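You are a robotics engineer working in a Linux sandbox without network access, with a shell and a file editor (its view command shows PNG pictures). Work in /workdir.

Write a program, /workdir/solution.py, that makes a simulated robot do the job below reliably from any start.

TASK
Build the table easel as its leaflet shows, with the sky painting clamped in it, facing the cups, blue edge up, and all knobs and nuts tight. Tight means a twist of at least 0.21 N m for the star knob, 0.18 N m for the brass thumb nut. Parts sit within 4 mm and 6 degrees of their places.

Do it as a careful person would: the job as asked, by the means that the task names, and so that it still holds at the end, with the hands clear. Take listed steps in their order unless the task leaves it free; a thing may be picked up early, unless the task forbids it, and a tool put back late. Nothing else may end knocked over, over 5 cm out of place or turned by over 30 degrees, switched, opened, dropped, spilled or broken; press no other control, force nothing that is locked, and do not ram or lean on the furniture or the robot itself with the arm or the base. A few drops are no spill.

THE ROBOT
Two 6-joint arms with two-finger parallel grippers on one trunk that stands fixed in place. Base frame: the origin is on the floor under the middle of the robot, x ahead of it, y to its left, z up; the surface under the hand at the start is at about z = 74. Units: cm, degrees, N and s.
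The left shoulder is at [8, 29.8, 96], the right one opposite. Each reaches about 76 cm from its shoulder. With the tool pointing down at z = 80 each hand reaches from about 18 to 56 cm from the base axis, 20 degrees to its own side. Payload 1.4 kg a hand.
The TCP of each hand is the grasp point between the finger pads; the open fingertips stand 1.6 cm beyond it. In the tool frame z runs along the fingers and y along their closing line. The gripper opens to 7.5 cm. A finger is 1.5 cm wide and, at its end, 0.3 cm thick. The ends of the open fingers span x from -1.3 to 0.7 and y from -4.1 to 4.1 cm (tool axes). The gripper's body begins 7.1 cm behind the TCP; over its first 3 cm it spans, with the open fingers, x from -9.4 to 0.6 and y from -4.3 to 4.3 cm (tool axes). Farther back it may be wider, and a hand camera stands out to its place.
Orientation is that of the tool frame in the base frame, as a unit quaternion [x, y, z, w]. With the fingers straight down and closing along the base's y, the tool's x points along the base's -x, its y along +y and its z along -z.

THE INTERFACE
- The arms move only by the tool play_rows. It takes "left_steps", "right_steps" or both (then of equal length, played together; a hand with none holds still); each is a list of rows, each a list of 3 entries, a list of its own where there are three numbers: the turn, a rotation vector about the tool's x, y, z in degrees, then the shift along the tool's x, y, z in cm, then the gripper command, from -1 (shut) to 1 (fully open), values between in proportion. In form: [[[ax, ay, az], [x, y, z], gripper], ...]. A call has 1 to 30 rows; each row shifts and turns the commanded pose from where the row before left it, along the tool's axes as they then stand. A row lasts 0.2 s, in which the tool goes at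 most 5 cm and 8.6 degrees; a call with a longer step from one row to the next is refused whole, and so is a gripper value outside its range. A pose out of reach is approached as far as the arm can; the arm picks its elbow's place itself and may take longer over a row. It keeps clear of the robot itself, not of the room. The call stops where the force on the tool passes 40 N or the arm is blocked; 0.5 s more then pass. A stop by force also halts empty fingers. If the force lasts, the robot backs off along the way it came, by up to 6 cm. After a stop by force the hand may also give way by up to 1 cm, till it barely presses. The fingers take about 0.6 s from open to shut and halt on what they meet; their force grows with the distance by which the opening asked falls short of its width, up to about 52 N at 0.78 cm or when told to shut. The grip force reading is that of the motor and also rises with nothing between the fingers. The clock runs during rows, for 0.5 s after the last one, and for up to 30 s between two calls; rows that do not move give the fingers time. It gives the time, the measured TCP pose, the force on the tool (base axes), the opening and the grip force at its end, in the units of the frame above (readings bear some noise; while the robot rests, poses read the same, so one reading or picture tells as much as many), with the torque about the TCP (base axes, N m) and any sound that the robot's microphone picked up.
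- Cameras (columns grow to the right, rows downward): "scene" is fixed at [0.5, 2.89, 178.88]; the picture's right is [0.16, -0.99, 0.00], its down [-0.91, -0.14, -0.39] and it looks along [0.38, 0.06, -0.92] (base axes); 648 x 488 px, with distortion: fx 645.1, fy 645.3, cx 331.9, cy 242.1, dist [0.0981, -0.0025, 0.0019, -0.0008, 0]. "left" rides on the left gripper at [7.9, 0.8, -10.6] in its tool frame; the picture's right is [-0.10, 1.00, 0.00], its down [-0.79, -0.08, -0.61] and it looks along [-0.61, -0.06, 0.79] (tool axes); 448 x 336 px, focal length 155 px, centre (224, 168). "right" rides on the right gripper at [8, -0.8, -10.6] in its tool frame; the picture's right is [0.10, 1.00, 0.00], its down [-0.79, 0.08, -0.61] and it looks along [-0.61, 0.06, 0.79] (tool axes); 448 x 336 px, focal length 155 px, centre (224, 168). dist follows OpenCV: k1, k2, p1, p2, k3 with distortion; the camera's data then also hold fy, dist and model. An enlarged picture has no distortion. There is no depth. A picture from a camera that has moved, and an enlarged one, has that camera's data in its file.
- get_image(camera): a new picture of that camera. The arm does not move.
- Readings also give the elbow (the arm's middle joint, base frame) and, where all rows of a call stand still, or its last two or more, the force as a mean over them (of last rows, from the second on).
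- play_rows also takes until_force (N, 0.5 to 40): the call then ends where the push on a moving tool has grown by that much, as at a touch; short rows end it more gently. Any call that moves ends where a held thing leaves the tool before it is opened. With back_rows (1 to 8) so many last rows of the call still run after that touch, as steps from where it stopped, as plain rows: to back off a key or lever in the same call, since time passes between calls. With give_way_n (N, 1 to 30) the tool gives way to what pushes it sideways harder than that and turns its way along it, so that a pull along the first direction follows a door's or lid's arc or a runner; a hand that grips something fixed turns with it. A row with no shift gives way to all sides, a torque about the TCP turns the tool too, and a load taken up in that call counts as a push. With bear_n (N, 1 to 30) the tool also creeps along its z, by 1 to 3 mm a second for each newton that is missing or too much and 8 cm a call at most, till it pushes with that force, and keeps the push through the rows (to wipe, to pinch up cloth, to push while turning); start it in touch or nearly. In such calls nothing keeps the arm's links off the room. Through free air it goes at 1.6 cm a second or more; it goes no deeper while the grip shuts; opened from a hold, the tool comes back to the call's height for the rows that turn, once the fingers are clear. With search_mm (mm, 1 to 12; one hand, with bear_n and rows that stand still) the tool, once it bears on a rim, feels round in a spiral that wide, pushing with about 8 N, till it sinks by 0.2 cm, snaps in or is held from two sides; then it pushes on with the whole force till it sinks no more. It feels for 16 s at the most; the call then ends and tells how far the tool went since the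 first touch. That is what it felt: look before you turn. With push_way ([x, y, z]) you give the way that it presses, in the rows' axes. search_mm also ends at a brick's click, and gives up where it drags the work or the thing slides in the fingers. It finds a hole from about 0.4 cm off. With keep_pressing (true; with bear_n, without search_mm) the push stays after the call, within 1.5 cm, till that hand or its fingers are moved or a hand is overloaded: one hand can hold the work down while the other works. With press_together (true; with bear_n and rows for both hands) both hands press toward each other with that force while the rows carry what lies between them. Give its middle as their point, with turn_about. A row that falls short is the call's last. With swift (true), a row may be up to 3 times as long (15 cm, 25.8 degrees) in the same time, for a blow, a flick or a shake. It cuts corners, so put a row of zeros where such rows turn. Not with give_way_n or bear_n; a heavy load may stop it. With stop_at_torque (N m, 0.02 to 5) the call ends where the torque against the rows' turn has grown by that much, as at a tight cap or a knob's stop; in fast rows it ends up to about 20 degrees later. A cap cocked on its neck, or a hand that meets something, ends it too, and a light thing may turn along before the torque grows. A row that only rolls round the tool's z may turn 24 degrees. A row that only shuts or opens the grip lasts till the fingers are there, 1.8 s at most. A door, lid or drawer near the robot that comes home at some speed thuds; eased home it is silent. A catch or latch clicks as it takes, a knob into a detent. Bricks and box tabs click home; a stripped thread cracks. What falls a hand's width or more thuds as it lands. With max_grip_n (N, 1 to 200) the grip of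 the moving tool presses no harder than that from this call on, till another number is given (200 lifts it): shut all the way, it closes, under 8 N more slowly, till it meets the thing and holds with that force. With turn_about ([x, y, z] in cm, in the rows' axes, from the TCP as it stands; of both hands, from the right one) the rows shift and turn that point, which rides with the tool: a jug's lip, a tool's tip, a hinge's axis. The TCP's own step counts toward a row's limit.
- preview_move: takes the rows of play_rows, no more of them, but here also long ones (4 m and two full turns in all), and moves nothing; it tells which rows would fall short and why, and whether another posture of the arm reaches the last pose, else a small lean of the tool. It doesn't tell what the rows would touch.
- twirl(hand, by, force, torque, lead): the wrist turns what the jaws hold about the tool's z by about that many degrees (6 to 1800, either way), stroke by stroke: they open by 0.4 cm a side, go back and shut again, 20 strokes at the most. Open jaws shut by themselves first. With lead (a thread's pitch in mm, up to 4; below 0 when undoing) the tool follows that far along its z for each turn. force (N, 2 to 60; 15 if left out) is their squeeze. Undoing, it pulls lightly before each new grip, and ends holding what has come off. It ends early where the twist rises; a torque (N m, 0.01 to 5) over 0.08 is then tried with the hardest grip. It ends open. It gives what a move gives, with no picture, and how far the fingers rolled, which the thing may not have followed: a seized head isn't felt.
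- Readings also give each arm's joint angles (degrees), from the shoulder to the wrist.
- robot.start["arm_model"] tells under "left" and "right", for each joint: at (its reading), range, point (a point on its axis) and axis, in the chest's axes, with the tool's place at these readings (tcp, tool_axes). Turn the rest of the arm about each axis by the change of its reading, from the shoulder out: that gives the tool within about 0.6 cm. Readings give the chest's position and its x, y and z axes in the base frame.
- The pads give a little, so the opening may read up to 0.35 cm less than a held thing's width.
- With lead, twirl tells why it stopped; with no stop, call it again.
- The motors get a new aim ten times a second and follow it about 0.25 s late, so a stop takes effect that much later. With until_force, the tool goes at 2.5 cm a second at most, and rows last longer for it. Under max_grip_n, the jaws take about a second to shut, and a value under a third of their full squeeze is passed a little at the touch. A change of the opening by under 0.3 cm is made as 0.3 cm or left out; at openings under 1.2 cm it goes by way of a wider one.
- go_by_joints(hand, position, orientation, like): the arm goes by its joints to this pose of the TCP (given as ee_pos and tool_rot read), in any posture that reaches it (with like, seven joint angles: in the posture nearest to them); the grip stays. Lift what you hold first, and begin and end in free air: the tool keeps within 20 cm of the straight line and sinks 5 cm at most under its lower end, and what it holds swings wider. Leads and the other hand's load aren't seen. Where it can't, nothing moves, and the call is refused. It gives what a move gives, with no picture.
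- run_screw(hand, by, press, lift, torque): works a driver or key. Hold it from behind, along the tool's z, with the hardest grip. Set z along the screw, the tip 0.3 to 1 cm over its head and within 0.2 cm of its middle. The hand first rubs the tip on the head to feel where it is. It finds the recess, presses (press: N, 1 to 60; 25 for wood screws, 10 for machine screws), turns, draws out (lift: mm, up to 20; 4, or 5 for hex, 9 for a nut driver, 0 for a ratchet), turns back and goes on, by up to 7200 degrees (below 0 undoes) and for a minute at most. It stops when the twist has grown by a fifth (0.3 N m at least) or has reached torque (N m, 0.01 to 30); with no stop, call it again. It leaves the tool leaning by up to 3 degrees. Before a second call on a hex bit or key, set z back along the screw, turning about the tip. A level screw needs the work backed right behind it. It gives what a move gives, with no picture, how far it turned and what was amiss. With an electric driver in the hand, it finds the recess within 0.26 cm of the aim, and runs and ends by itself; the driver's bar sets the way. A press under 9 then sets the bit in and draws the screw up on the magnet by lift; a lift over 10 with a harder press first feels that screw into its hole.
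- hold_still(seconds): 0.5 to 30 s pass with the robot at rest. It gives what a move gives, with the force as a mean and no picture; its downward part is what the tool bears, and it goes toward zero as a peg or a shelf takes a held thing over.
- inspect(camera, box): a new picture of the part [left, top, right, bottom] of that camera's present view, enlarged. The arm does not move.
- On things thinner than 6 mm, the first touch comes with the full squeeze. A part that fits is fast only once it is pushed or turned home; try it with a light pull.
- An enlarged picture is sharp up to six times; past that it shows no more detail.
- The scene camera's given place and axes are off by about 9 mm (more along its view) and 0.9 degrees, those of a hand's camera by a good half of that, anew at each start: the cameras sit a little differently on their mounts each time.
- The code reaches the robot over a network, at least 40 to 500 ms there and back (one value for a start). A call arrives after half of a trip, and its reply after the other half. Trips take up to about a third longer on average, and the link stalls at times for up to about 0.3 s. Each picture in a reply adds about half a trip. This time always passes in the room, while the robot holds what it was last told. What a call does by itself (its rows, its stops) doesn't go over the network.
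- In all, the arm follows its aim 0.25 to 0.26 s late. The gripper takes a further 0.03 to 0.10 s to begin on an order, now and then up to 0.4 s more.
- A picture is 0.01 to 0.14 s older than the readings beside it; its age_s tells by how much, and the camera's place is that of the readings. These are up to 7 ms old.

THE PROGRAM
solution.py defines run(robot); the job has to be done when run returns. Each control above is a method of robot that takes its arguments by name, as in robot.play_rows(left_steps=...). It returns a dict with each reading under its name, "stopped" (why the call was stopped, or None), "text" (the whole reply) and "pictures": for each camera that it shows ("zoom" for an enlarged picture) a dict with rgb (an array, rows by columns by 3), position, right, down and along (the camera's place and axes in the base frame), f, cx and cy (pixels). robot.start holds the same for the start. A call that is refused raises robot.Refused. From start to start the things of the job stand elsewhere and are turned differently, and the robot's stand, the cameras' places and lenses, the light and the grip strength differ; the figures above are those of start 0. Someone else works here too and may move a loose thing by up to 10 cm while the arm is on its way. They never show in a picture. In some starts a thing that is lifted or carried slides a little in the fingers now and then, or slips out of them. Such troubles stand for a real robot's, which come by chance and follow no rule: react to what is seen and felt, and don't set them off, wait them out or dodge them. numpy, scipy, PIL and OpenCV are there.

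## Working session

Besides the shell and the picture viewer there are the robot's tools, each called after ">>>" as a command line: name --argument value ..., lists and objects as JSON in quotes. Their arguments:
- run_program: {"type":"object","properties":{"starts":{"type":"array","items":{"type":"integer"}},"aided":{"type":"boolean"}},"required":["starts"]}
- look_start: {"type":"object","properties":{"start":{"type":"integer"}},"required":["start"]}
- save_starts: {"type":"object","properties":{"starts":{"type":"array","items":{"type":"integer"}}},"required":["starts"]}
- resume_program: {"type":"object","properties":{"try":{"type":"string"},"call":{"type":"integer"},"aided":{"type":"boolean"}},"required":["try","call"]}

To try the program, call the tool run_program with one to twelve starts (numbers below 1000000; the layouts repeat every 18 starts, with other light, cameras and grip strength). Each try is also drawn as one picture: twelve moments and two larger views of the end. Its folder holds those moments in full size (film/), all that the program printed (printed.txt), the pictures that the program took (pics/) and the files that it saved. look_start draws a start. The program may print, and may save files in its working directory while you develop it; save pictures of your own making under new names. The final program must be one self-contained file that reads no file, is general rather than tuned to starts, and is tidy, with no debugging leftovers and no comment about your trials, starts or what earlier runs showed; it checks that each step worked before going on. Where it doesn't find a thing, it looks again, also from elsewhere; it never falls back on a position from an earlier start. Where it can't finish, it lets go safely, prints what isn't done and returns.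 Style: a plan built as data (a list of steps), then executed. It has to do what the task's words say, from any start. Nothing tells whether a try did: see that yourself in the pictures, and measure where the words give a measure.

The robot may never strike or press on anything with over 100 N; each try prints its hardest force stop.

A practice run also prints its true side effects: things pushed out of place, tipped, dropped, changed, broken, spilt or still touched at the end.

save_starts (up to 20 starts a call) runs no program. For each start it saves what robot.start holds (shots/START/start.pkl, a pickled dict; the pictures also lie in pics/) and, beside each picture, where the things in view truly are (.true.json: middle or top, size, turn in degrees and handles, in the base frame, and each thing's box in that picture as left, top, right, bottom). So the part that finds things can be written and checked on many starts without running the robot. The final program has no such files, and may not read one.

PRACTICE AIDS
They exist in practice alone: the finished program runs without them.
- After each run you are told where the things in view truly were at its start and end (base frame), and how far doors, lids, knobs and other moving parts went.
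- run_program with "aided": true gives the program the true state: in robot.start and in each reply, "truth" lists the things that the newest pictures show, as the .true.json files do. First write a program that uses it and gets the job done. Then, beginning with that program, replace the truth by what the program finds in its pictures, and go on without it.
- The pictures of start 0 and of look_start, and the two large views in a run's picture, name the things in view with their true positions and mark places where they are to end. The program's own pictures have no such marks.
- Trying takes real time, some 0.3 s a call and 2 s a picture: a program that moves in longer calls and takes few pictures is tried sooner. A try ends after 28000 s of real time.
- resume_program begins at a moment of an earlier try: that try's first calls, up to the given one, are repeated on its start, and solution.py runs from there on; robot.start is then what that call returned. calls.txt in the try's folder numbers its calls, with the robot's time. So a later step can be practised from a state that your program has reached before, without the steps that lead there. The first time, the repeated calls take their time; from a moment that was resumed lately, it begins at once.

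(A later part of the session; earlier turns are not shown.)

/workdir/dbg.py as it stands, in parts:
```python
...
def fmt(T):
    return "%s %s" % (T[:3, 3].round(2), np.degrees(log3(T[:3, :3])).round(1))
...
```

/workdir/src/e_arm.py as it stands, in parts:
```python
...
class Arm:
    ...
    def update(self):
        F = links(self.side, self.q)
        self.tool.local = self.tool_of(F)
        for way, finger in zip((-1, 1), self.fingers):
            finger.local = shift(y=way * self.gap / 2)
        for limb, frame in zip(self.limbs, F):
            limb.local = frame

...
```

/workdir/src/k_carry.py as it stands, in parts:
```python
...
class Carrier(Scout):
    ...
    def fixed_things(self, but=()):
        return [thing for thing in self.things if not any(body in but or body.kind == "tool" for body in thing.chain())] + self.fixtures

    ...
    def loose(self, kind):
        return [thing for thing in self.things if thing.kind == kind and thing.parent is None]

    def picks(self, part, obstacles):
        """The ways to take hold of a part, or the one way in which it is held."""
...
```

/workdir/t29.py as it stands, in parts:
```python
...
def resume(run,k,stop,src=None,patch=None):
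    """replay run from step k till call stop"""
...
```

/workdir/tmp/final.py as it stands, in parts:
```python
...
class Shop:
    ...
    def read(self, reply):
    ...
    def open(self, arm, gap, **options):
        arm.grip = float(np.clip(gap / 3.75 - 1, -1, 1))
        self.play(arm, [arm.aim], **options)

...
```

```bash
cd /workdir && cat src/c_parts.py src/z_run.py && cat t67.py && cat t29.py && cat t68.py
```

```text
# Each part's origin is the middle of its underside, x runs along it and its front is -y.
BOARD, BEAM, SOCKET = 2.0, 3.6, 3.6
STUD_X, STUD_Y, STUD_TOP = 10.0, 3.75, 7.0
POST_X, POST_TOP, POST_TIP, CROSS_HOLE = 5.0, 23.8, 26.2, 5.2
PEG_SHANK, PEG_LENGTH = 2.6, 4.9
WELL_X, WELL_Y, WELL_DEPTH = 7.0, -4.0, 1.0
LEDGE, LEDGE_Y, CLAMP_Y = 2.2, 1.1, 1.0


def part_shapes():
    base = Shape().block(both(12.5), both(7.25), (0.05, BOARD - 0.03))
    beam = Shape().block(both(12), both(2), (0, BEAM))
    ledge = Shape().bar(both(10.5), [(2.8, 0), (2.8, LEDGE), (-1.8, LEDGE), (-1.8, 3.97), (-2.8, 3.97), (-2.8, 0)])
    ledge.box(both(10.5), both(2.8), (0, LEDGE)).box(both(10.5), (-2.8, -1.8), (0, 3.97))
    clamp = Shape().bar(both(7.5), [(2.9, 0), (2.9, 2.3), (-2.9, 2.3), (-2.9, 0), (-2.25, 0), (-2.25, 0.7), (2.25, 0.7), (2.25, 0)])
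    clamp.box(both(7.5), both(2.9), (0.7, 2.3)).box(both(7.5), (-2.9, -2.25), (0, 0.7)).box(both(7.5), (2.25, 2.9), (0, 0.7))
    rail = Shape().block(both(6.8), both(1.2), (0, 1.2))
    post = Shape().block(both(0.9), both(0.9), (0.23, 22.9)).frame(both(0.6), both(0.6), POST_TOP).frame(both(0.76), both(0.76), 0)
    for taper in (((0.9, 0.23), (0.76, 0)), ((0.9, 22.9), (0.6, POST_TOP))):
        post.solid([(a * w, b * w, z) for a in (-1, 1) for b in (-1, 1) for w, z in taper])
    post.barrel(0, 0, (POST_TOP, POST_TIP - 0.1), 0.3).ring((0, 0, POST_TIP - 0.1), 0.28)
    for k in (-1, 1):
        base.barrel(k * STUD_X, STUD_Y, (BOARD, STUD_TOP - 0.15), 0.39).ring((k * STUD_X, STUD_Y, STUD_TOP - 0.15), 0.37)
        base.ring((k * WELL_X, WELL_Y, BOARD - 0.03), 2.12)
        beam.ring((k * STUD_X, 0, BEAM), 0.5).frame(both(0.93, k * POST_X), both(0.93), BEAM)
        ledge.frame(both(0.93, k * POST_X), both(0.93, LEDGE_Y), LEDGE)
        clamp.frame(both(0.93, k * POST_X), both(0.93, CLAMP_Y), 2.3)
        rail.ring((k * POST_X, 0, 1.2), 0.56)
        post.ring((0, k * 0.9, CROSS_HOLE), 0.41, X, Z)
        for j in (-1, 1):
            post.line((k * 0.9, j * 0.9, 22.9), (k * 0.6, j * 0.6, POST_TOP))
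    peg = Shape().barrel(0, 0, (0, 0.25), 0.27, 0.39).barrel(0, 0, (0.25, PEG_SHANK), 0.39).ring((0, 0, 0.01), 0.27)
    peg.barrel(0, 0, (PEG_SHANK, PEG_LENGTH - 0.05), 0.7).ring((0, 0, PEG_SHANK), 0.7).ring((0, 0, PEG_LENGTH - 0.04), 0.66)
    cup = Shape().barrel(0, 0, (0, 3.3), 2.04, 2.07).ring((0, 0, 3.36), 2.17).ring((0, 0, 0.03), 2.04)
    nut = Shape().barrel(0, 0, (0.6, 1.4), 1.28).barrel(0, 0, (0, 0.6), 0.73)
    nut.ring((0, 0, 0.6), 1.28).ring((0, 0, 1.4), 1.28).ring((0, 0, 1.5), 0.31)
    knob = Shape().barrel(0, 0, (0.48, 1.45), 1.5).barrel(0, 0, (0, 0.48), 0.8)
    knob.ring((0, 0, 0.48), 1.5).ring((0, 0, 1.5), 1.47).ring((0, 0, 1.5), 0.4)
    painting = Shape().block(both(8.97), both(0.89), (0, 12.97))
    return {"base": base, "beam": beam, "knob": knob, "upright": post, "peg": peg, "ledge": ledge,
            "painting": painting, "clamp": clamp, "rail": rail, "nut": nut, "cup": cup}


SHAPES = part_shapes()
HOLDER_FLOOR = 0.8
HOLDER = Shape().box(both(4), both(3.2), (-HOLDER_FLOOR, 0)).box(both(4), both(2), (0, 2.5))
CROSS_RINGS = Shape().ring((0, -0.9, CROSS_HOLE), 0.41, X, Z).ring((0, 0.9, CROSS_HOLE), 0.41, X, Z)
CROSS_RINGS.box(both(0.4), both(0.4), both(0.4, CROSS_HOLE))


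def finger_shape(way):
    """One finger in the tool's axes, its pad at y = 0."""
    def piece(*corners):
        return shape.solid([(x, way * y, z) for x, ys, z in corners for y in ys])

    shape = Shape()
    shape.line(*[(x, way * y, z) for x, y, z in ((0.74, 2.28, -5.0), (0.72, 0.75, -1.29), (0.7, 0.27, 1.46), (0.62, 0.04, 1.55),
                                                 (-0.34, 0, 1.36), (-1.59, 0.01, 0.08), (-4.66, 0.21, -3.3))])
    piece((0.7, (0, 0.28), 1.55), (-0.35, (0, 0.25), 1.4), (0.72, (0, 0.75), -1.3), (-2.85, (0.1, 0.6), -1.3))
    piece((0.72, (0, 0.75), -1.3), (-2.85, (0.1, 0.6), -1.3), (0.74, (0.2, 2.2), -4.6), (-6.2, (0.2, 2.0), -4.6))
    piece((0.75, (0.2, 2.7), -4.6), (-9.5, (0.2, 2.7), -4.6), (0.75, (-0.5, 2.7), -7.1), (-9.5, (-0.5, 2.7), -7.1))
    return shape


def hand_shape():
    hand = Shape().box((-9.4, 0.75), both(4.3), (-9.0, -5.7)).box((-9.4, -6.8), both(1.7), (-11.6, -9.0))
    return hand.cylinder(-HAND[0], 0, (-19.5, -9.0), (3.1, 3.1), 10)


def lens_shape(mount):
    """The hand's camera and its boom, in the tool's axes."""
    cube = apply(mount, list(itertools.product(both(1.3), both(1.3), (-2.8, -0.3))))
    return Shape().solid(cube).solid([apply(mount, (0, 0, -1.6)) * (k, k, 1) + (0, y, z) for k in (0, 1)
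                                      for y in both(0.7) for z in both(0.7)])


FINGERS = {way: finger_shape(way) for way in (-1, 1)}
HAND_SHAPE = hand_shape()
LIMBS = [Shape().cylinder(0, 0, (-14, -2.6), (5, 5), 8).cylinder(0, 0, (-2.6, 4.5), (6.6, 6.6), 12),
         Shape().box(both(3), both(3.2), (0, 20)).box(both(3.8), both(4.2), (18, 30.2)),
         Shape().box((-3.5, 6), both(4.2), (-3.5, 9.5)).box((5, 24.5), both(3), (3, 9)),
         Shape().box((-3, 6), both(3.8), (-3.2, 3.2)).box((3, 10.3), both(3.2), (-10.6, -2)),
         Shape().box(both(3.2), both(3.2), (-3, 3))]
FRONT = 16.25
STAND = Shape().box((-14, FRONT), both(43.3), (79.5, 85.8)).cylinder(-4.4, 0.6, (83, 150), (4.5, 4.5), 8)
STAND.line((FRONT, -43, 79.5), (FRONT, 43, 79.5)).line((8, -43.3, 85.8), (FRONT, -43.3, 85.8), (FRONT, 43.3, 85.8), (8, 43.3, 85.8))


# ---------------------------------------------------------------- the plan

UPPER_WORKS = ["right upright", "left upright", "right peg", "left peg", "ledge", "painting", "top clamp", "head rail",
               "left nut", "right nut", "left cup", "right cup"]
PLAN = [
    ("survey",),
    ("mount", "foot beam"),
    ("mount", "left knob"), ("tighten", "left knob"),
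    ("mount", "right knob"), ("tighten", "right knob"),
    ("gather",), ("face_easel", UPPER_WORKS), ("gather",), ("lay_ready", UPPER_WORKS),
    ("mount", "right upright"), ("mount", "left upright"),
    ("mount", "right peg"), ("mount", "left peg"),
    ("mount", "ledge"),
    ("mount", "painting"),
    ("mount", "top clamp"),
    ("mount", "head rail"),
    ("mount", "left nut"), ("tighten", "left nut"),
    ("mount", "right nut"), ("tighten", "right nut"),
    ("mount", "left cup"), ("mount", "right cup"),
    ("stand_clear",),
]
WORK = ("mount", "tighten")
TRIES = 8


def attempt(builder, step):
    """Carry out one step of the plan, with some new tries; returns what kept it from being done, if anything."""
    trouble = None
    for k in range(TRIES):
        try:
            if isinstance(trouble, Lost):
                builder.find_again(trouble.body)
            elif k % 3 == 2:
                builder.look_round()
            getattr(builder, step[0])(*step[1:])
            return None
        except Exception as error:
            trouble = error
            note("TROUBLE", step[0], error, "" if isinstance(error, Trouble) else "BUG " + traceback.format_exc())
    return trouble


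def run(robot):
    builder = begin(robot)
    for k, step in enumerate(PLAN):
        if not checkpoint(builder, k, step):
            continue
        trouble = attempt(builder, step)
        if trouble:
            attempt(builder, PLAN[-1])
            print("Stopped, because %s. Not done: %s." % (trouble, "; ".join(" ".join(step) for step in PLAN[k:] if step[0] in WORK)))
            return
    print("The easel is built.")
import pickle, builtins, os, time, numpy as np
os.makedirs('tmp/replay',exist_ok=True); code=open('solution.py').read(); os.chdir('tmp/replay')
G={'__name__':'sol'}; exec(compile(code,'solution.py','exec'),G); builtins._G=G
class U(pickle.Unpickler):
    def persistent_load(self,p): return None if p=='robot' else G['SHAPES'][p]
w,side,T=U(open('/workdir/tmp/noway.pkl','rb')).load()
globals().update({k:v for k,v in G.items() if not k.startswith('__')})
arm=w.arms[side=='right']
goal=inverse(side,w.reading_for(arm,T)); obs=w.obstacles(arm)
load=apply(arm.load.local,arm.load.shape.cloud(1.0))
print('start',arm.q.round(),fmt(arm.tool.T),'goal',goal.round(),fmt(T),'slack',slack(goal), LIMITS.T)
for nm,q in (('start',arm.q),('goal',goal)):
    print(nm,arm.room([q],arm.gap,obs,load),[(b.kind,round(arm.room([q],arm.gap,[b],load,floor=0,own=False),2)) for b in obs if arm.room([q],arm.gap,[b],load,floor=0,own=False)<2.5],'floor',arm.room([q],arm.gap,[],load,own=False),'own',arm.room([q],arm.gap,[],load,floor=0))
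Tg=forward(side,goal)
for nm,A in [('up%d'%h,shift(z=h)@Tg) for h in (1,2,4,9,16)]+[('back%d'%h,Tg@shift(z=-h)) for h in (1,2,4,6)]+[('x%d'%h,shift(x=h)@Tg) for h in (-3,-1,1,3)]+[('y%d'%h,shift(y=h)@Tg) for h in (-3,-1,1,3)]:
    q=inverse(side,A); print(nm,q.round(),round(float(slack(q)),1),round(arm.room([q],arm.gap,obs,load),2))
for seed in range(8):
    for m in (1.8,1.1):
        t=time.time(); r=find_way(arm,goal,obs,np.random.default_rng(seed),m); print(seed,m,r and len(r),round(time.time()-t,1))
import sys
sys.argv=sys.argv
from replay import *
import numpy as np
def rp(d,stop,src=None):
    d=os.path.abspath(d); code=open(src or d+'/solution.py').read(); os.makedirs('/workdir/tmp/replay',exist_ok=True); os.chdir('/workdir/tmp/replay')
    G={'__name__':'sol'}; exec(compile(code,'solution.py','exec'),G); G['Rec'].save=lambda *a:None; G['checkpoint']=lambda *a:True
    shoot=G['Shop'].shoot; G['SHOTS']=[]
    def keep(self,*a,**k): G['W']=self; v=shoot(self,*a,**k); G['SHOTS']=G['SHOTS'][-5:]+[v]; return v
    G['Shop'].shoot=keep
    return G
import pickle,builtins
def load(G,d,k,robot):
    builtins._G=G
    class U(pickle.Unpickler):
        def persistent_load(self,k): return robot if k=='robot' else G['SHAPES'][k]
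    return U(open('%s/state_%d.pkl'%(d,k),'rb')).load()
def resume(run,k,stop,src=None,patch=None):
    """replay run from step k till call stop"""
    d='/workdir/runs/'+run; G=rp(d,stop,src); R=Replay(d,10**9)
    import re; n0=int(re.search(r'#(\d+)',open(d+'/log.txt').read())[1]); R.n=n0
    c,w=load(G,d,k,R)
    if 'upgrade' in G: G['upgrade'](w)
    while R.n<c: pickle.load(R.f); R.n+=1
    R.stop=stop; G['_C'][0]=c; G['W']=w
    if patch: patch(G)
    try:
        for step in G['PLAN'][k:]: G['attempt'](w,step)
    except End: pass
    os.chdir('/workdir'); return G
if __name__=='__main__':
    exec(open('/workdir/dev.py').read())
    ims=[]
    for run,stop in (('034_start54',35),('034_start56',34),('034_start62',34),('034_start63',34)):
        G=resume(run,1,stop); w=G['W']
        for v in G['SHOTS'][-2:]:
            arm=w.arms[0] if w.arms[0].reading[1,3]<45 else w.arms[1]
            im=draw(v,arm.fingers,w.screens(),2 if v.size[0]<500 else 1.4)
            ims.append(im)
        print(run,[ (a.side,fmt(inv(a.mount)@a.camera.local)) if 0 else untwist(inv(a.mount)@a.camera.local) for a in w.arms])
    sheet(ims[:2]+ims[2:8:2]+ims[3:4],cols=2)
"""true moves of resting parts that no hand was near"""
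import pickle, sys, glob, numpy as np
for d in sorted(sum([glob.glob('runs/%s*'%r) for r in sys.argv[1:]],[])):
    try: f=open(d+'/replies.pkl','rb')
    except OSError: continue
    n=-1; last={}; out=[]; near={}
    while True:
        try: name,k,r=pickle.load(f)
        except Exception: break
        n+=1
        if 'left_ee_pos' in r: H=np.array([r['left_ee_pos'],r['right_ee_pos']])
        for key,items in last.items():
            for it in items: it[1]=min(it[1],np.linalg.norm(H-it[0],axis=1).min())
        by={}
        for t in r.get('truth',[]): by.setdefault(t['name'],[]).append(t)
        for nm,ts in by.items():
            items=last.setdefault(nm,[]); N=2 if nm in('star knob','brass thumb nut','ledge peg','dipper cup','easel upright') else 1
            used=set(); new=[]
            for t in ts:
                c=np.array(t['centre']); m=[i for i,it in enumerate(items) if np.linalg.norm(it[0]-c)<1.0 and i not in used]
                if m: used.add(m[0]); items[m[0]][:]=[c,99 if 0 else np.linalg.norm(H-c,axis=1).min(),t]
                else: new.append(t)
            for t in new:
                c=np.array(t['centre'])
                if len(items)<N: items.append([c,99,t]); used.add(len(items)-1); continue
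                i=min((i for i in range(N) if i not in used),key=lambda i:np.linalg.norm(items[i][0]-c)); used.add(i); o=items[i]
                if o[0][2]<82 and abs(c[2]-o[0][2])<(2 if 'peg' in nm else 0.3) and o[2]['tilt'] in(0,90) and c[2]<o[0][2]+.2 and np.linalg.norm((c-o[0])[:2])>1.5 and nm not in('easel base',) and (o[0][2]<76.5 or 'paint' in nm) and 'upr' not in nm or nm=='easel base' and np.linalg.norm(c-o[0])>2.5 and abs(c[2]-77.5)<.1 and abs(o[0][2]-77.5)<.1 or 'upr' in nm and c[2]<75.2 and o[0][2]<75.2:
                    out.append('#%d %s %s -> %s (%.1f) yaw %d->%d tilt %d->%d near %.1f'%(n,nm.split()[-1],o[0][:2],c[:2],np.linalg.norm((c-o[0])[:2]),o[2]['yaw'],t['yaw'],o[2]['tilt'],t['tilt'],o[1]))
                items[i]=[c,np.linalg.norm(H-c,axis=1).min(),t]
    print(d[5:],n,*['\n     '+x for x in out])
```

```bash
cd /workdir && python - <<'E'
s=open('t68.py').read()
s=s.replace("                i=min((i for i in range(N) if i not in used)","                if len(used)>=N: continue\n                i=min((i for i in range(N) if i not in used)")
open('t68.py','w').write(s)
E
time timeout 400 python t68.py '04[3-7]' 2>&1 | cut -c1-150 | head -150
```

```text
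043_start163 1278
043_start170 650 
     #350 upright [46.7 32.9] -> [46.2 33.9] (1.1) yaw -92->-89 tilt 90->90 near 2.2
043_start171 1252
043_start173 98 
     #47 beam [18.1 13.3] -> [17.1 11.8] (1.8) yaw -88->-85 tilt 0->0 near 8.7 
     #49 beam [17.1 11.9] -> [16.4 13.7] (1.9) yaw -85->-93 tilt 0->0 near 8.0 
     #65 bar [ 25.5 -36.5] -> [ 25.5 -43.5] (7.0) yaw 90->-90 tilt 0->0 near 44.9 
     #70 bar [ 25.5 -43.5] -> [ 25.5 -36.5] (7.0) yaw -90->90 tilt 0->0 near 41.5 
     #71 bar [ 25.5 -36.5] -> [ 25.5 -43.5] (7.0) yaw 90->-90 tilt 0->0 near 44.9 
     #76 bar [ 25.5 -43.5] -> [ 25.5 -36.5] (7.0) yaw -90->90 tilt 0->0 near 41.5
043_start174 1312
043_start175 710
043_start176 1414 
     #60 beam [23.4  8.2] -> [20.9 10.9] (3.7) yaw -83->-82 tilt 0->0 near 5.4 
     #1397 base [36.2  5.9] -> [39.7  0.9] (6.1) yaw -69->-44 tilt 0->0 near 9.6 
     #1397 holder [ 52.1 -23.7] -> [ 51.5 -34.3] (10.6) yaw -68->-83 tilt 0->0 near 6.2 
     #1400 holder [ 51.5 -34.3] -> [ 50.1 -42.1] (7.9) yaw -83->-65 tilt 0->0 near 7.6
043_start177 1373
045_start180 1284
045_start183 443 
     #260 rail [ 70.4 -10.7] -> [63.1 -2.4] (11.1) yaw -140->-140 tilt 0->0 near 5.5 
     #260 knob [72.1 -5.3] -> [65.3  3. ] (10.7) yaw 129->115 tilt 0->0 near 10.8
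045_start187 1281 
     #42 beam [17.4 21.2] -> [19.4 21. ] (2.0) yaw -91->-90 tilt 0->1 near 8.7 
     #340 rail [17.8 -3.4] -> [21.4 -3.6] (3.6) yaw -98->-101 tilt 0->0 near 2.4
045_start188 1247 
     #338 base [42.9 16.9] -> [47.3 18.6] (4.7) yaw -84->-108 tilt 0->0 near 11.7
045_start189 1316 
     #30 beam [26.5 17.3] -> [27.  12.2] (5.1) yaw -86->-86 tilt 0->0 near 5.5
045_start191 1366 
     #395 rail [ 18.4 -11.8] -> [ 21.3 -12.7] (3.0) yaw -96->-97 tilt 0->0 near 2.4
045_start193 1191
045_start194 1275
046_start199 1203
046_start200 1643 
     #324 base [44.8 22.8] -> [48.6 23.8] (3.9) yaw -94->-113 tilt 0->0 near 10.9
046_start201 1522 
     #236 knob [72.2 -5.5] -> [65.2  2.6] (10.7) yaw 130->145 tilt 0->0 near 11.4 
     #441 rail [66.9  4. ] -> [68.  -3.2] (7.3) yaw -170->-169 tilt 0->0 near 5.4 
     #441 nut [72.3  2.1] -> [73.3 -4.7] (6.9) yaw -176->176 tilt 0->0 near 10.5 
     #480 nut [73.3 -4.8] -> [65.9  2.7] (10.5) yaw 176->-180 tilt 0->0 near 11.3 
     #641 peg [59.3  9.6] -> [57.2 12.1] (3.3) yaw 129->33 tilt 0->90 near 4.9
046_start202 1169
046_start203 1283 
     #998 nut [ 60.2 -10.3] -> [56.2 -7.2] (5.1) yaw 147->146 tilt 0->0 near 7.2
046_start204 1349 
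     #333 clamp [59.1 -4.1] -> [56.1 -4.1] (3.0) yaw -88->-89 tilt 0->0 near 2.0
046_start208 1128 
     #1011 bar [ 30.5 -48.5] -> [ 30.5 -41.5] (7.0) yaw -90->90 tilt 0->0 near 19.3
046_start209 1350 
     #44 beam [18.1 13.1] -> [19.7 13.2] (1.6) yaw -88->-88 tilt 0->0 near 8.6 
     #335 rail [ 18.4 -11.8] -> [ 21.5 -12.6] (3.2) yaw -96->-96 tilt 0->0 near 2.4
047_start218 429 
     #225 knob [64.1  9. ] -> [69.4  9.9] (5.4) yaw -125->-140 tilt 0->0 near 5.7 
     #319 knob [69.4  9.9] -> [68.2  5.2] (4.9) yaw -140->-144 tilt 0->0 near 10.4 
     #373 rail [64.8 10.1] -> [60.7  1.7] (9.3) yaw -25->-25 tilt 0->0 near 5.3 
     #373 knob [68.2  5.2] -> [64.6 -3.2] (9.1) yaw -144->-130 tilt 0->0 near 10.9
047_start219 1373 
     #270 rail [ 70.5 -11.2] -> [63.2 -2.8] (11.1) yaw -140->-139 tilt 0->0 near 5.6 
     #270 knob [72.2 -5.5] -> [65.5  2.8] (10.7) yaw 130->116 tilt 0->0 near 11.1 
     #452 nut [72.3  2.1] -> [73.4 -4.2] (6.4) yaw -176->176 tilt 0->0 near 10.3 
     #499 nut [73.4 -4.3] -> [67.7  2.3] (8.7) yaw 176->175 tilt 0->0 near 11.2
047_start222 1028 
     #382 clamp [59.1 -4.1] -> [56.2 -4.1] (2.9) yaw -88->-89 tilt 0->0 near 2.0 
     #833 bar [ 30.5 -43.5] -> [ 30.5 -36.5] (7.0) yaw -90->90 tilt 0->0 near 28.6 
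     #877 bar [ 30.5 -36.5] -> [ 30.5 -43.5] (7.0) yaw 90->-90 tilt 0->0 near 21.4 
     #940 bar [ 30.5 -43.5] -> [ 30.5 -36.5] (7.0) yaw -90->90 tilt 0->0 near 20.3 
     #942 bar [ 30.5 -36.5] -> [ 30.5 -43.5] (7.0) yaw 90->-90 tilt 0->0 near 22.7 
     #978 bar [ 30.5 -43.5] -> [ 30.5 -36.5] (7.0) yaw -90->90 tilt 0->0 near 20.4 
     #980 bar [ 30.5 -36.5] -> [ 30.5 -43.5] (7.0) yaw 90->-90 tilt 0->0 near 23.1
047_start223 97 
     #30 beam [17.4 21. ] -> [15.1 22.7] (2.9) yaw -91->-92 tilt 0->0 near 11.1
047_start228 1235
047_start231 1390
047_start232 1350
047_start233 1328
real	0m13.742s
user	0m10.787s
sys	0m1.576s
```

```bash
cd /workdir && sed -n 215,300p src/l_build.py; cat src/i_scout.py | sed -n 95,149p
```

```text
                    cost, pick, put = self.plan_relay(part, any_hold(self.arms, seat.kind), now, then, spared, margin=MARGINS[1])
                note("relay", seat.kind, round(direct, 1), round(cost, 1))
                if cost + RELAY[seat.kind] - 2 < direct:
                    self.shift_part(part, pick, put)
                if pick or later or not self.free_up(part):
                    break
            spared += [option for option in best_pair(self.picks(part, then), puts)[1:] if option]
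            ghosts.append(ghost(seat.kind, self.site(seat)))
            used.append(part)

    def fetch(self, seat):
        """Take hold of a part in a way that will serve at the seat; returns the hold that it is to have there."""
        self.empty_hands(seat.kind)
        for _ in range(8):
            parts = [arm.load for arm in self.arms if arm.load] or self.loose(seat.kind)
            now, puts = self.fixed_things(), {part: self.puts(seat, self.fixed_things([part])) for part in parts}
            cost, pick, put, part = min((best_pair(self.picks(part, now), puts[part]) + (part,) for part in parts), key=lambda item: item[0])
            if pick and cost > RELAY[seat.kind] + 5:
                better, *move = self.plan_relay(part, puts[part], now, now)
                if better + RELAY[seat.kind] < cost:
                    self.shift_part(part, *move)
                    continue
            if pick:
                note("choose", seat.kind, round(cost, 1), pick.arm.side, which(pick.grasp))
                self.pick(part, pick)
                return put
            if not any(self.bring_on(part, seat, puts[part]) for part in sorted(parts, key=lambda part: not self.picks(part, now))):
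                break
        raise Trouble("no hand can bring the %s to its seat" % seat.kind)

    def bring_on(self, part, seat, puts):
        """Do something for a part that can't go straight from where it is to the seat; tells whether it did."""
        now = self.fixed_things()
        picks = self.picks(part, now)
        idle = {arm for arm, _ in puts} - {arm for arm, _ in picks}
        for wish, margin in itertools.product((puts, any_hold(idle, part.kind)), MARGINS):
            _, pick, put = self.plan_relay(part, wish, now, now, margin=margin)
            if pick:
                self.shift_part(part, pick, put)
                return True
        return (puts and not picks and self.free_up(part)
                or self.make_way(part, lambda others: best_pair(self.picks(part, others), self.puts(seat, others))[1:], None))

    # -- fitting

    def insert(self, arm, seat, spin):
        """Bring the held part to its seat, find the way in and push it on till it may be let go."""
        part, wiggle = arm.load, WIGGLES.get(seat.kind)

        def goal(out):
            return self.site(seat, out) @ shift(*trial) @ spin @ turn(Y, tilt)

        def look(jolt=0.0):
            self.jolt(jolt)
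            self.doubt.widen(part, jolt * play((0, 6 if seat.kind == "cup" else 1, 0), 0.02))
            mouth = box_corners(*both(MOUTH.get(seat.kind, 4.0), self.site(seat, seat.depth)[:3, 3]))
            near = seat.kind in MOUTH and self.other(arm).watching
            self.look(arm, mouth if seat.kind in MOUTH else None, self.base, afar=mouth if near else np.r_[mouth, reach_of(part, 1.5)])
            note("seen", round(self.out_of(seat, part), 2), fmt(inv(goal(0)) @ part.T), fmt(self.base.T))
            return self.out_of(seat, part)

        def enter():
            self.close_in(arm, lambda: goal(seat.depth + 0.35) @ inv(part.local), look, 0.1)
            self.feed(arm, goal, seat.depth + 0.35, inside, *((26, wiggle) if wiggle else (10 + int(3 * seat.bite),)))
            note("entry", trial, inside, self.out_of(seat, part), fmt(inv(goal(0)) @ part.T))
            deep = look(1.0) < max(inside, seat.rest) + (0.45 if wiggle else 0.3)
            return deep and np.linalg.norm((inv(self.site(seat)) @ part.T)[:2, 3]) < (0.55 if is_small(part) else 0.8)

        def back_out(far):
            far = max(0, seat.depth + far - self.out_of(seat, part))
            self.glide(arm, shift(*(self.base.T[:3, :3] @ seat.way * far)) @ arm.tool.T, 0.6)

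        trial, tilt, inside = TRIALS[0], 0.0, seat.depth - seat.bite
        # The wrist is soft: what it sets on a rim slides away from the shoulder, so some parts are aimed a little short.
        x, y = unit(apply(inv(self.site(seat)), shoulder(arm.side))[:2])
        trials = (TRIALS * STRETCH.get(seat.kind, 1) + (SHORT.get(seat.kind, 0), 0)) @ [(x, y), (-y, x)]
        self.park(self.other(arm))
        self.travel(arm, shift(*(self.base.T[:3, :3] @ STANDOFF[seat.kind])) @ goal(seat.depth + 1.2) @ inv(part.local))
        if seat.kind in WATCHED:
            self.watch(arm, self.site(seat, seat.depth)[:3, 3])
        look(0.3)
        try:
            if gap_between(part.T, goal(seat.depth + 1.2))[0] > 0.6:
                self.close_in(arm, lambda: goal(seat.depth + 1.2) @ inv(part.local), look, 0.3, 1)
            for trial in trials[:2 if seat.kind == "cup" else None]:
                if enter():
        for reply, views in album:
            self.read(reply)
            self.study(views, self.things)
        for reply, views in album:
            self.read(reply)
            sights += self.keep(views, self.fixtures[:1])
        self.read(now)
        return sights

    def survey(self):
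        """Find all the parts, and map what else is on the table."""
        album = []
        for stations in TOURS:
            for views in self.tour(stations):
                album.append((self.reply, views))
                if self.search(self.parts[:8], self.keep(views), 0.92, LYING * (3, 2, 2)):
                    self.study(views, self.things)
            sights, self.things = self.review(album), []
            for least in (SURE, LIKELY):
                if self.search(self.parts, sights, least, LYING):
                    sights = self.review(album)
            if len(self.things) == len(self.parts):
                self.clutter = Clutter(sights, self.things)
                self.fixtures[1:] = [Body("clutter", self.clutter, np.eye(4)), self.holder]
                return
        raise Trouble("not found: " + ", ".join(part.kind for part in self.parts if part not in self.things))

    def look_round(self):
        """Look over the table afresh."""
        for thing in self.things:
            if thing.parent is None:
                self.doubt.widen(thing, LYING * (1.5, 0.5, 0.5))
        for views in self.tour(TOURS[0]):
            self.study(views, self.things)

    def find_again(self, body):
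        """Look for a thing that has been moved, from more and more places; from still more, if it was sought before."""
        riders = [thing for thing in self.things if body in thing.chain()[1:]]
        others = [thing for thing in self.things if body not in thing.chain() and thing.chain()[-1].kind != "tool"]
        tall = [thing for thing in others if thing.bounds()[1][2] > TABLE + 6.5]
        was, sights = body.local, self.keep([self.shoot(arm) for arm in self.arms], screens=tall)
        self.searches[body] += 1
        for stations, least in zip(TOURS, (SURE, LIKELY)):
            for views in self.tour(stations):
                sights += self.keep(views, screens=tall)
                if len(sights) < min(3 + 3 * self.searches[body], 14):
                    continue
                merit = find(body, riders, sights, others, self.rng, was)
                note("again", body.kind, round(float(merit), 2), fmt(body.T), fmt(was))
                if merit > least:
                    if gap_between(was, body.local)[0] < 0.6:
                        self.unmoved.add(body)
                    return self.doubt.reset(body, LYING * (1.5, 0.5, 0.5))
                body.local = was
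        raise Trouble("the %s is nowhere to be seen" % body.kind)
```

```bash
cd /workdir && grep -v study runs/047_start218/log.txt | grep -E "STEP|TROUBLE|shift|touch|again|relay|choose|sweep" | tail -32 | cut -c1-200; cat > t69.py <<'E'
from t29 import *
import time
t=time.time()
G=resume('047_start218',4,420); w=G['W']
print(time.time()-t)
builtins._G=G
class P(pickle.Pickler):
    def persistent_id(self,o):
        if o is w.robot: return 'robot'
        for k,v in G['SHAPES'].items():
            if o is v: return k
import inspect
print(inspect.getsource(G['checkpoint']) if 0 else '')
globals().update({k:v for k,v in G.items() if not k.startswith('__')})
for th in w.things: print(th.kind,fmt(th.T),th.parent and th.parent.kind)
k=w.loose('knob')[0]
print('free',len(w.picks(k,w.fixtures)), 'nofix', len(w.picks(k,[])), 'all',len(w.picks(k,w.fixed_things())))
for o in w.fixed_things([k]):
    print(o.kind, len(w.picks(k,[o])))
E
timeout 500 python t69.py; sed -n 1,200p src/_dev.py 2>/dev/null | head -5; ls . src
```

```text
   0 #0 STEP 0 survey  cpu 0 real 0
  80 #30 STEP 1 mount foot beam cpu 44 real 173
  80 #30 choose beam 0.8 left 0
 179 #65 STEP 2 mount left knob cpu 48 real 260
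 179 #65 choose knob 0.4 left 0
 281 #122 STEP 3 tighten left knob cpu 54 real 384
 527 #223 STEP 4 mount right knob cpu 60 real 627
 527 #223 choose knob 8.8 left 3
 556 #236 TROUBLE mount the fingers did not close on the knob 
 556 #236 choose knob 11.3 left 3
 564 #243 TROUBLE mount the knob is not where it was 
 581 #253 again knob 0.75 [69.56  9.96 74.  ] [0. 0. 0.] [64.15  8.37 74.  ] [0.  0.  0.4]
 591 #255 again knob 0.75 [69.56  9.96 74.  ] [ 0.  0. -0.] [64.15  8.37 74.  ] [0.  0.  0.4]
 596 #257 again knob 0.78 [69.56  9.96 74.  ] [0. 0. 0.] [64.15  8.37 74.  ] [0.  0.  0.4]
 600 #259 again knob 0.78 [69.56  9.96 74.  ] [ 0.  0. -0.] [64.15  8.37 74.  ] [0.  0.  0.4]
 604 #261 again knob 0.77 [69.56  9.96 74.  ] [0. 0. 0.] [64.15  8.37 74.  ] [0.  0.  0.4]
 609 #263 again knob 0.81 [69.56  9.96 74.  ] [ 0.  0. -0.] [64.15  8.37 74.  ] [0.  0.  0.4]
 609 #263 shift peg left 6 [36.  3. 74.] [  0.   0. -45.]
 694 #294 sweep knob left 14 [65.3  14.28 74.3 ] [  0.   0. -15.] [-1.4 -5.2  0. ]
 797 #341 again knob 0.93 [68.35  5.19 74.  ] [0. 0. 0.] [68.4  5.3 74. ] [ 0.  0. -0.]
 797 #341 sweep knob left 14 [64.95 10.19 74.3 ] [  0.   0. -25.] [-4.  -8.5  0. ]
 928 #400 again knob 0.93 [64.69 -3.2  74.  ] [ 0.  0. -0.] [64.65 -2.87 74.  ] [0. 0. 0.]
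 928 #400 TROUBLE mount no hand can bring the knob to its seat 
 928 #400 TROUBLE mount no hand can bring the knob to its seat 
 928 #400 TROUBLE mount no hand can bring the knob to its seat 
 999 #429 TROUBLE mount no hand can bring the knob to its seat 
 999 #429 TROUBLE mount no hand can bring the knob to its seat 
 999 #429 TROUBLE mount no hand can bring the knob to its seat 
58.2869656085968

base [44.97 22.72 74.  ] [ -0.   -0.  -94.4] None
beam [48.76 22.4  76.01] [  0.1   0.  -94.2] base
ledge [37.26 52.12 74.  ] [ 0.   0.  -9.3] None
clamp [43.19 -2.8  74.  ] [  0.    0.  -88.9] None
upright [28.83 44.41 74.9 ] [-69.5  68.9 -68.9] None
upright [27.28 39.59 74.9 ] [-67.2  72.5 -72.5] None
rail [27.74 -0.13 74.  ] [  -0.    -0.  -103.1] None
painting [53.15 -9.89 74.8 ] [  0.    0.  -89.1] None
cup [ 35.44 -10.27  74.  ] [0.  0.  0.1] None
cup [ 25.8  -13.24  74.  ] [0.  0.  0.1] None
knob [49.47 32.4  79.62] [ -0.   -0.  -94.4] base
knob [64.68 -3.22 74.  ] [ 0.  0. -0.] None
nut [33.69  9.4  74.  ] [0. 0. 0.] None
nut [55.63 17.46 74.  ] [0. 0. 0.] None
peg [51.42  2.79 74.  ] [0. 0. 0.] None
peg [35.98  2.89 74.  ] [  0.   0. -45.] None
free 0 nofix 1 all 0
base 1
beam 1
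ledge 1
clamp 1
upright 1
upright 1
rail 1
painting 0
cup 1
cup 1
knob 1
nut 1
nut 1
peg 1
peg 1
robot 1
clutter 1
holder 1
.:
__pycache__
all21.sh
allfake.sh
bak
bench1.py
bench2.py
bench3.py
dbg.py
dev.py
dimfit.py
dims.py
e1.py
e2.py
e3.py
e4.py
e44.py
e45.py
e46.py
e5.py
e6.py
e7.py
e8.py
ed1.py
ed10.py
ed11.py
ed12.py
ed13.py
ed14.py
ed15.py
ed2.py
ed3.py
ed4.py
ed5.py
ed6.py
ed7.py
ed8.py
ed9.py
ent.py
exp1.py
exp10.py
exp2.py
exp3.py
exp4.py
exp5.py
exp6.py
exp7.py
exp8.py
exp9.py
exp_collect.py
exp_fing.py
exp_plat.py
exp_shape.py
exp_zoom.py
fake.py
fin.py
fuzz.sh
head.txt
lg.sh
mk.sh
mon.sh
mont.py
pics
replay.py
runs
shots
solution.py
src
start0
sub.py
surv.py
t1.py
t10.py
t11.py
t12.py
t13.py
t14.py
t15.py
t16.py
t17.py
t18.py
t19.py
t2.py
t20.py
t21.py
t22.py
t23.py
t24.py
t25.py
t26.py
t27.py
t28.py
t29.py
t3.py
t30.py
t31.py
t32.py
t33.py
t34.py
t35.py
t36.py
t37.py
t38.py
t39.py
t4.py
t40.py
t41.py
t42.py
t43.py
t44.py
t45.py
t46.py
t47.py
t48.py
t49.py
t5.py
t50.py
t51.py
t52.py
t53.py
t54.py
t55.py
t56.py
t57.py
t58.py
t59.py
t6.py
t60.py
t61.py
t62.py
t63.py
t64.py
t65.py
t66.py
t67.py
t68.py
t69.py
t7.py
t8.py
t9.py
tmp
top.py
tr.py
v004.jpg
v005.jpg
v006.jpg
v007.jpg
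v008.jpg
v009.jpg
v010.jpg
wrap.py

src:
a_geom.py
b_shape.py
c_parts.py
d_view.py
e_arm.py
f_plan.py
g_find.py
h_shop.py
i_scout.py
j_grasp.py
k_carry.py
l_build.py
z_run.py
```

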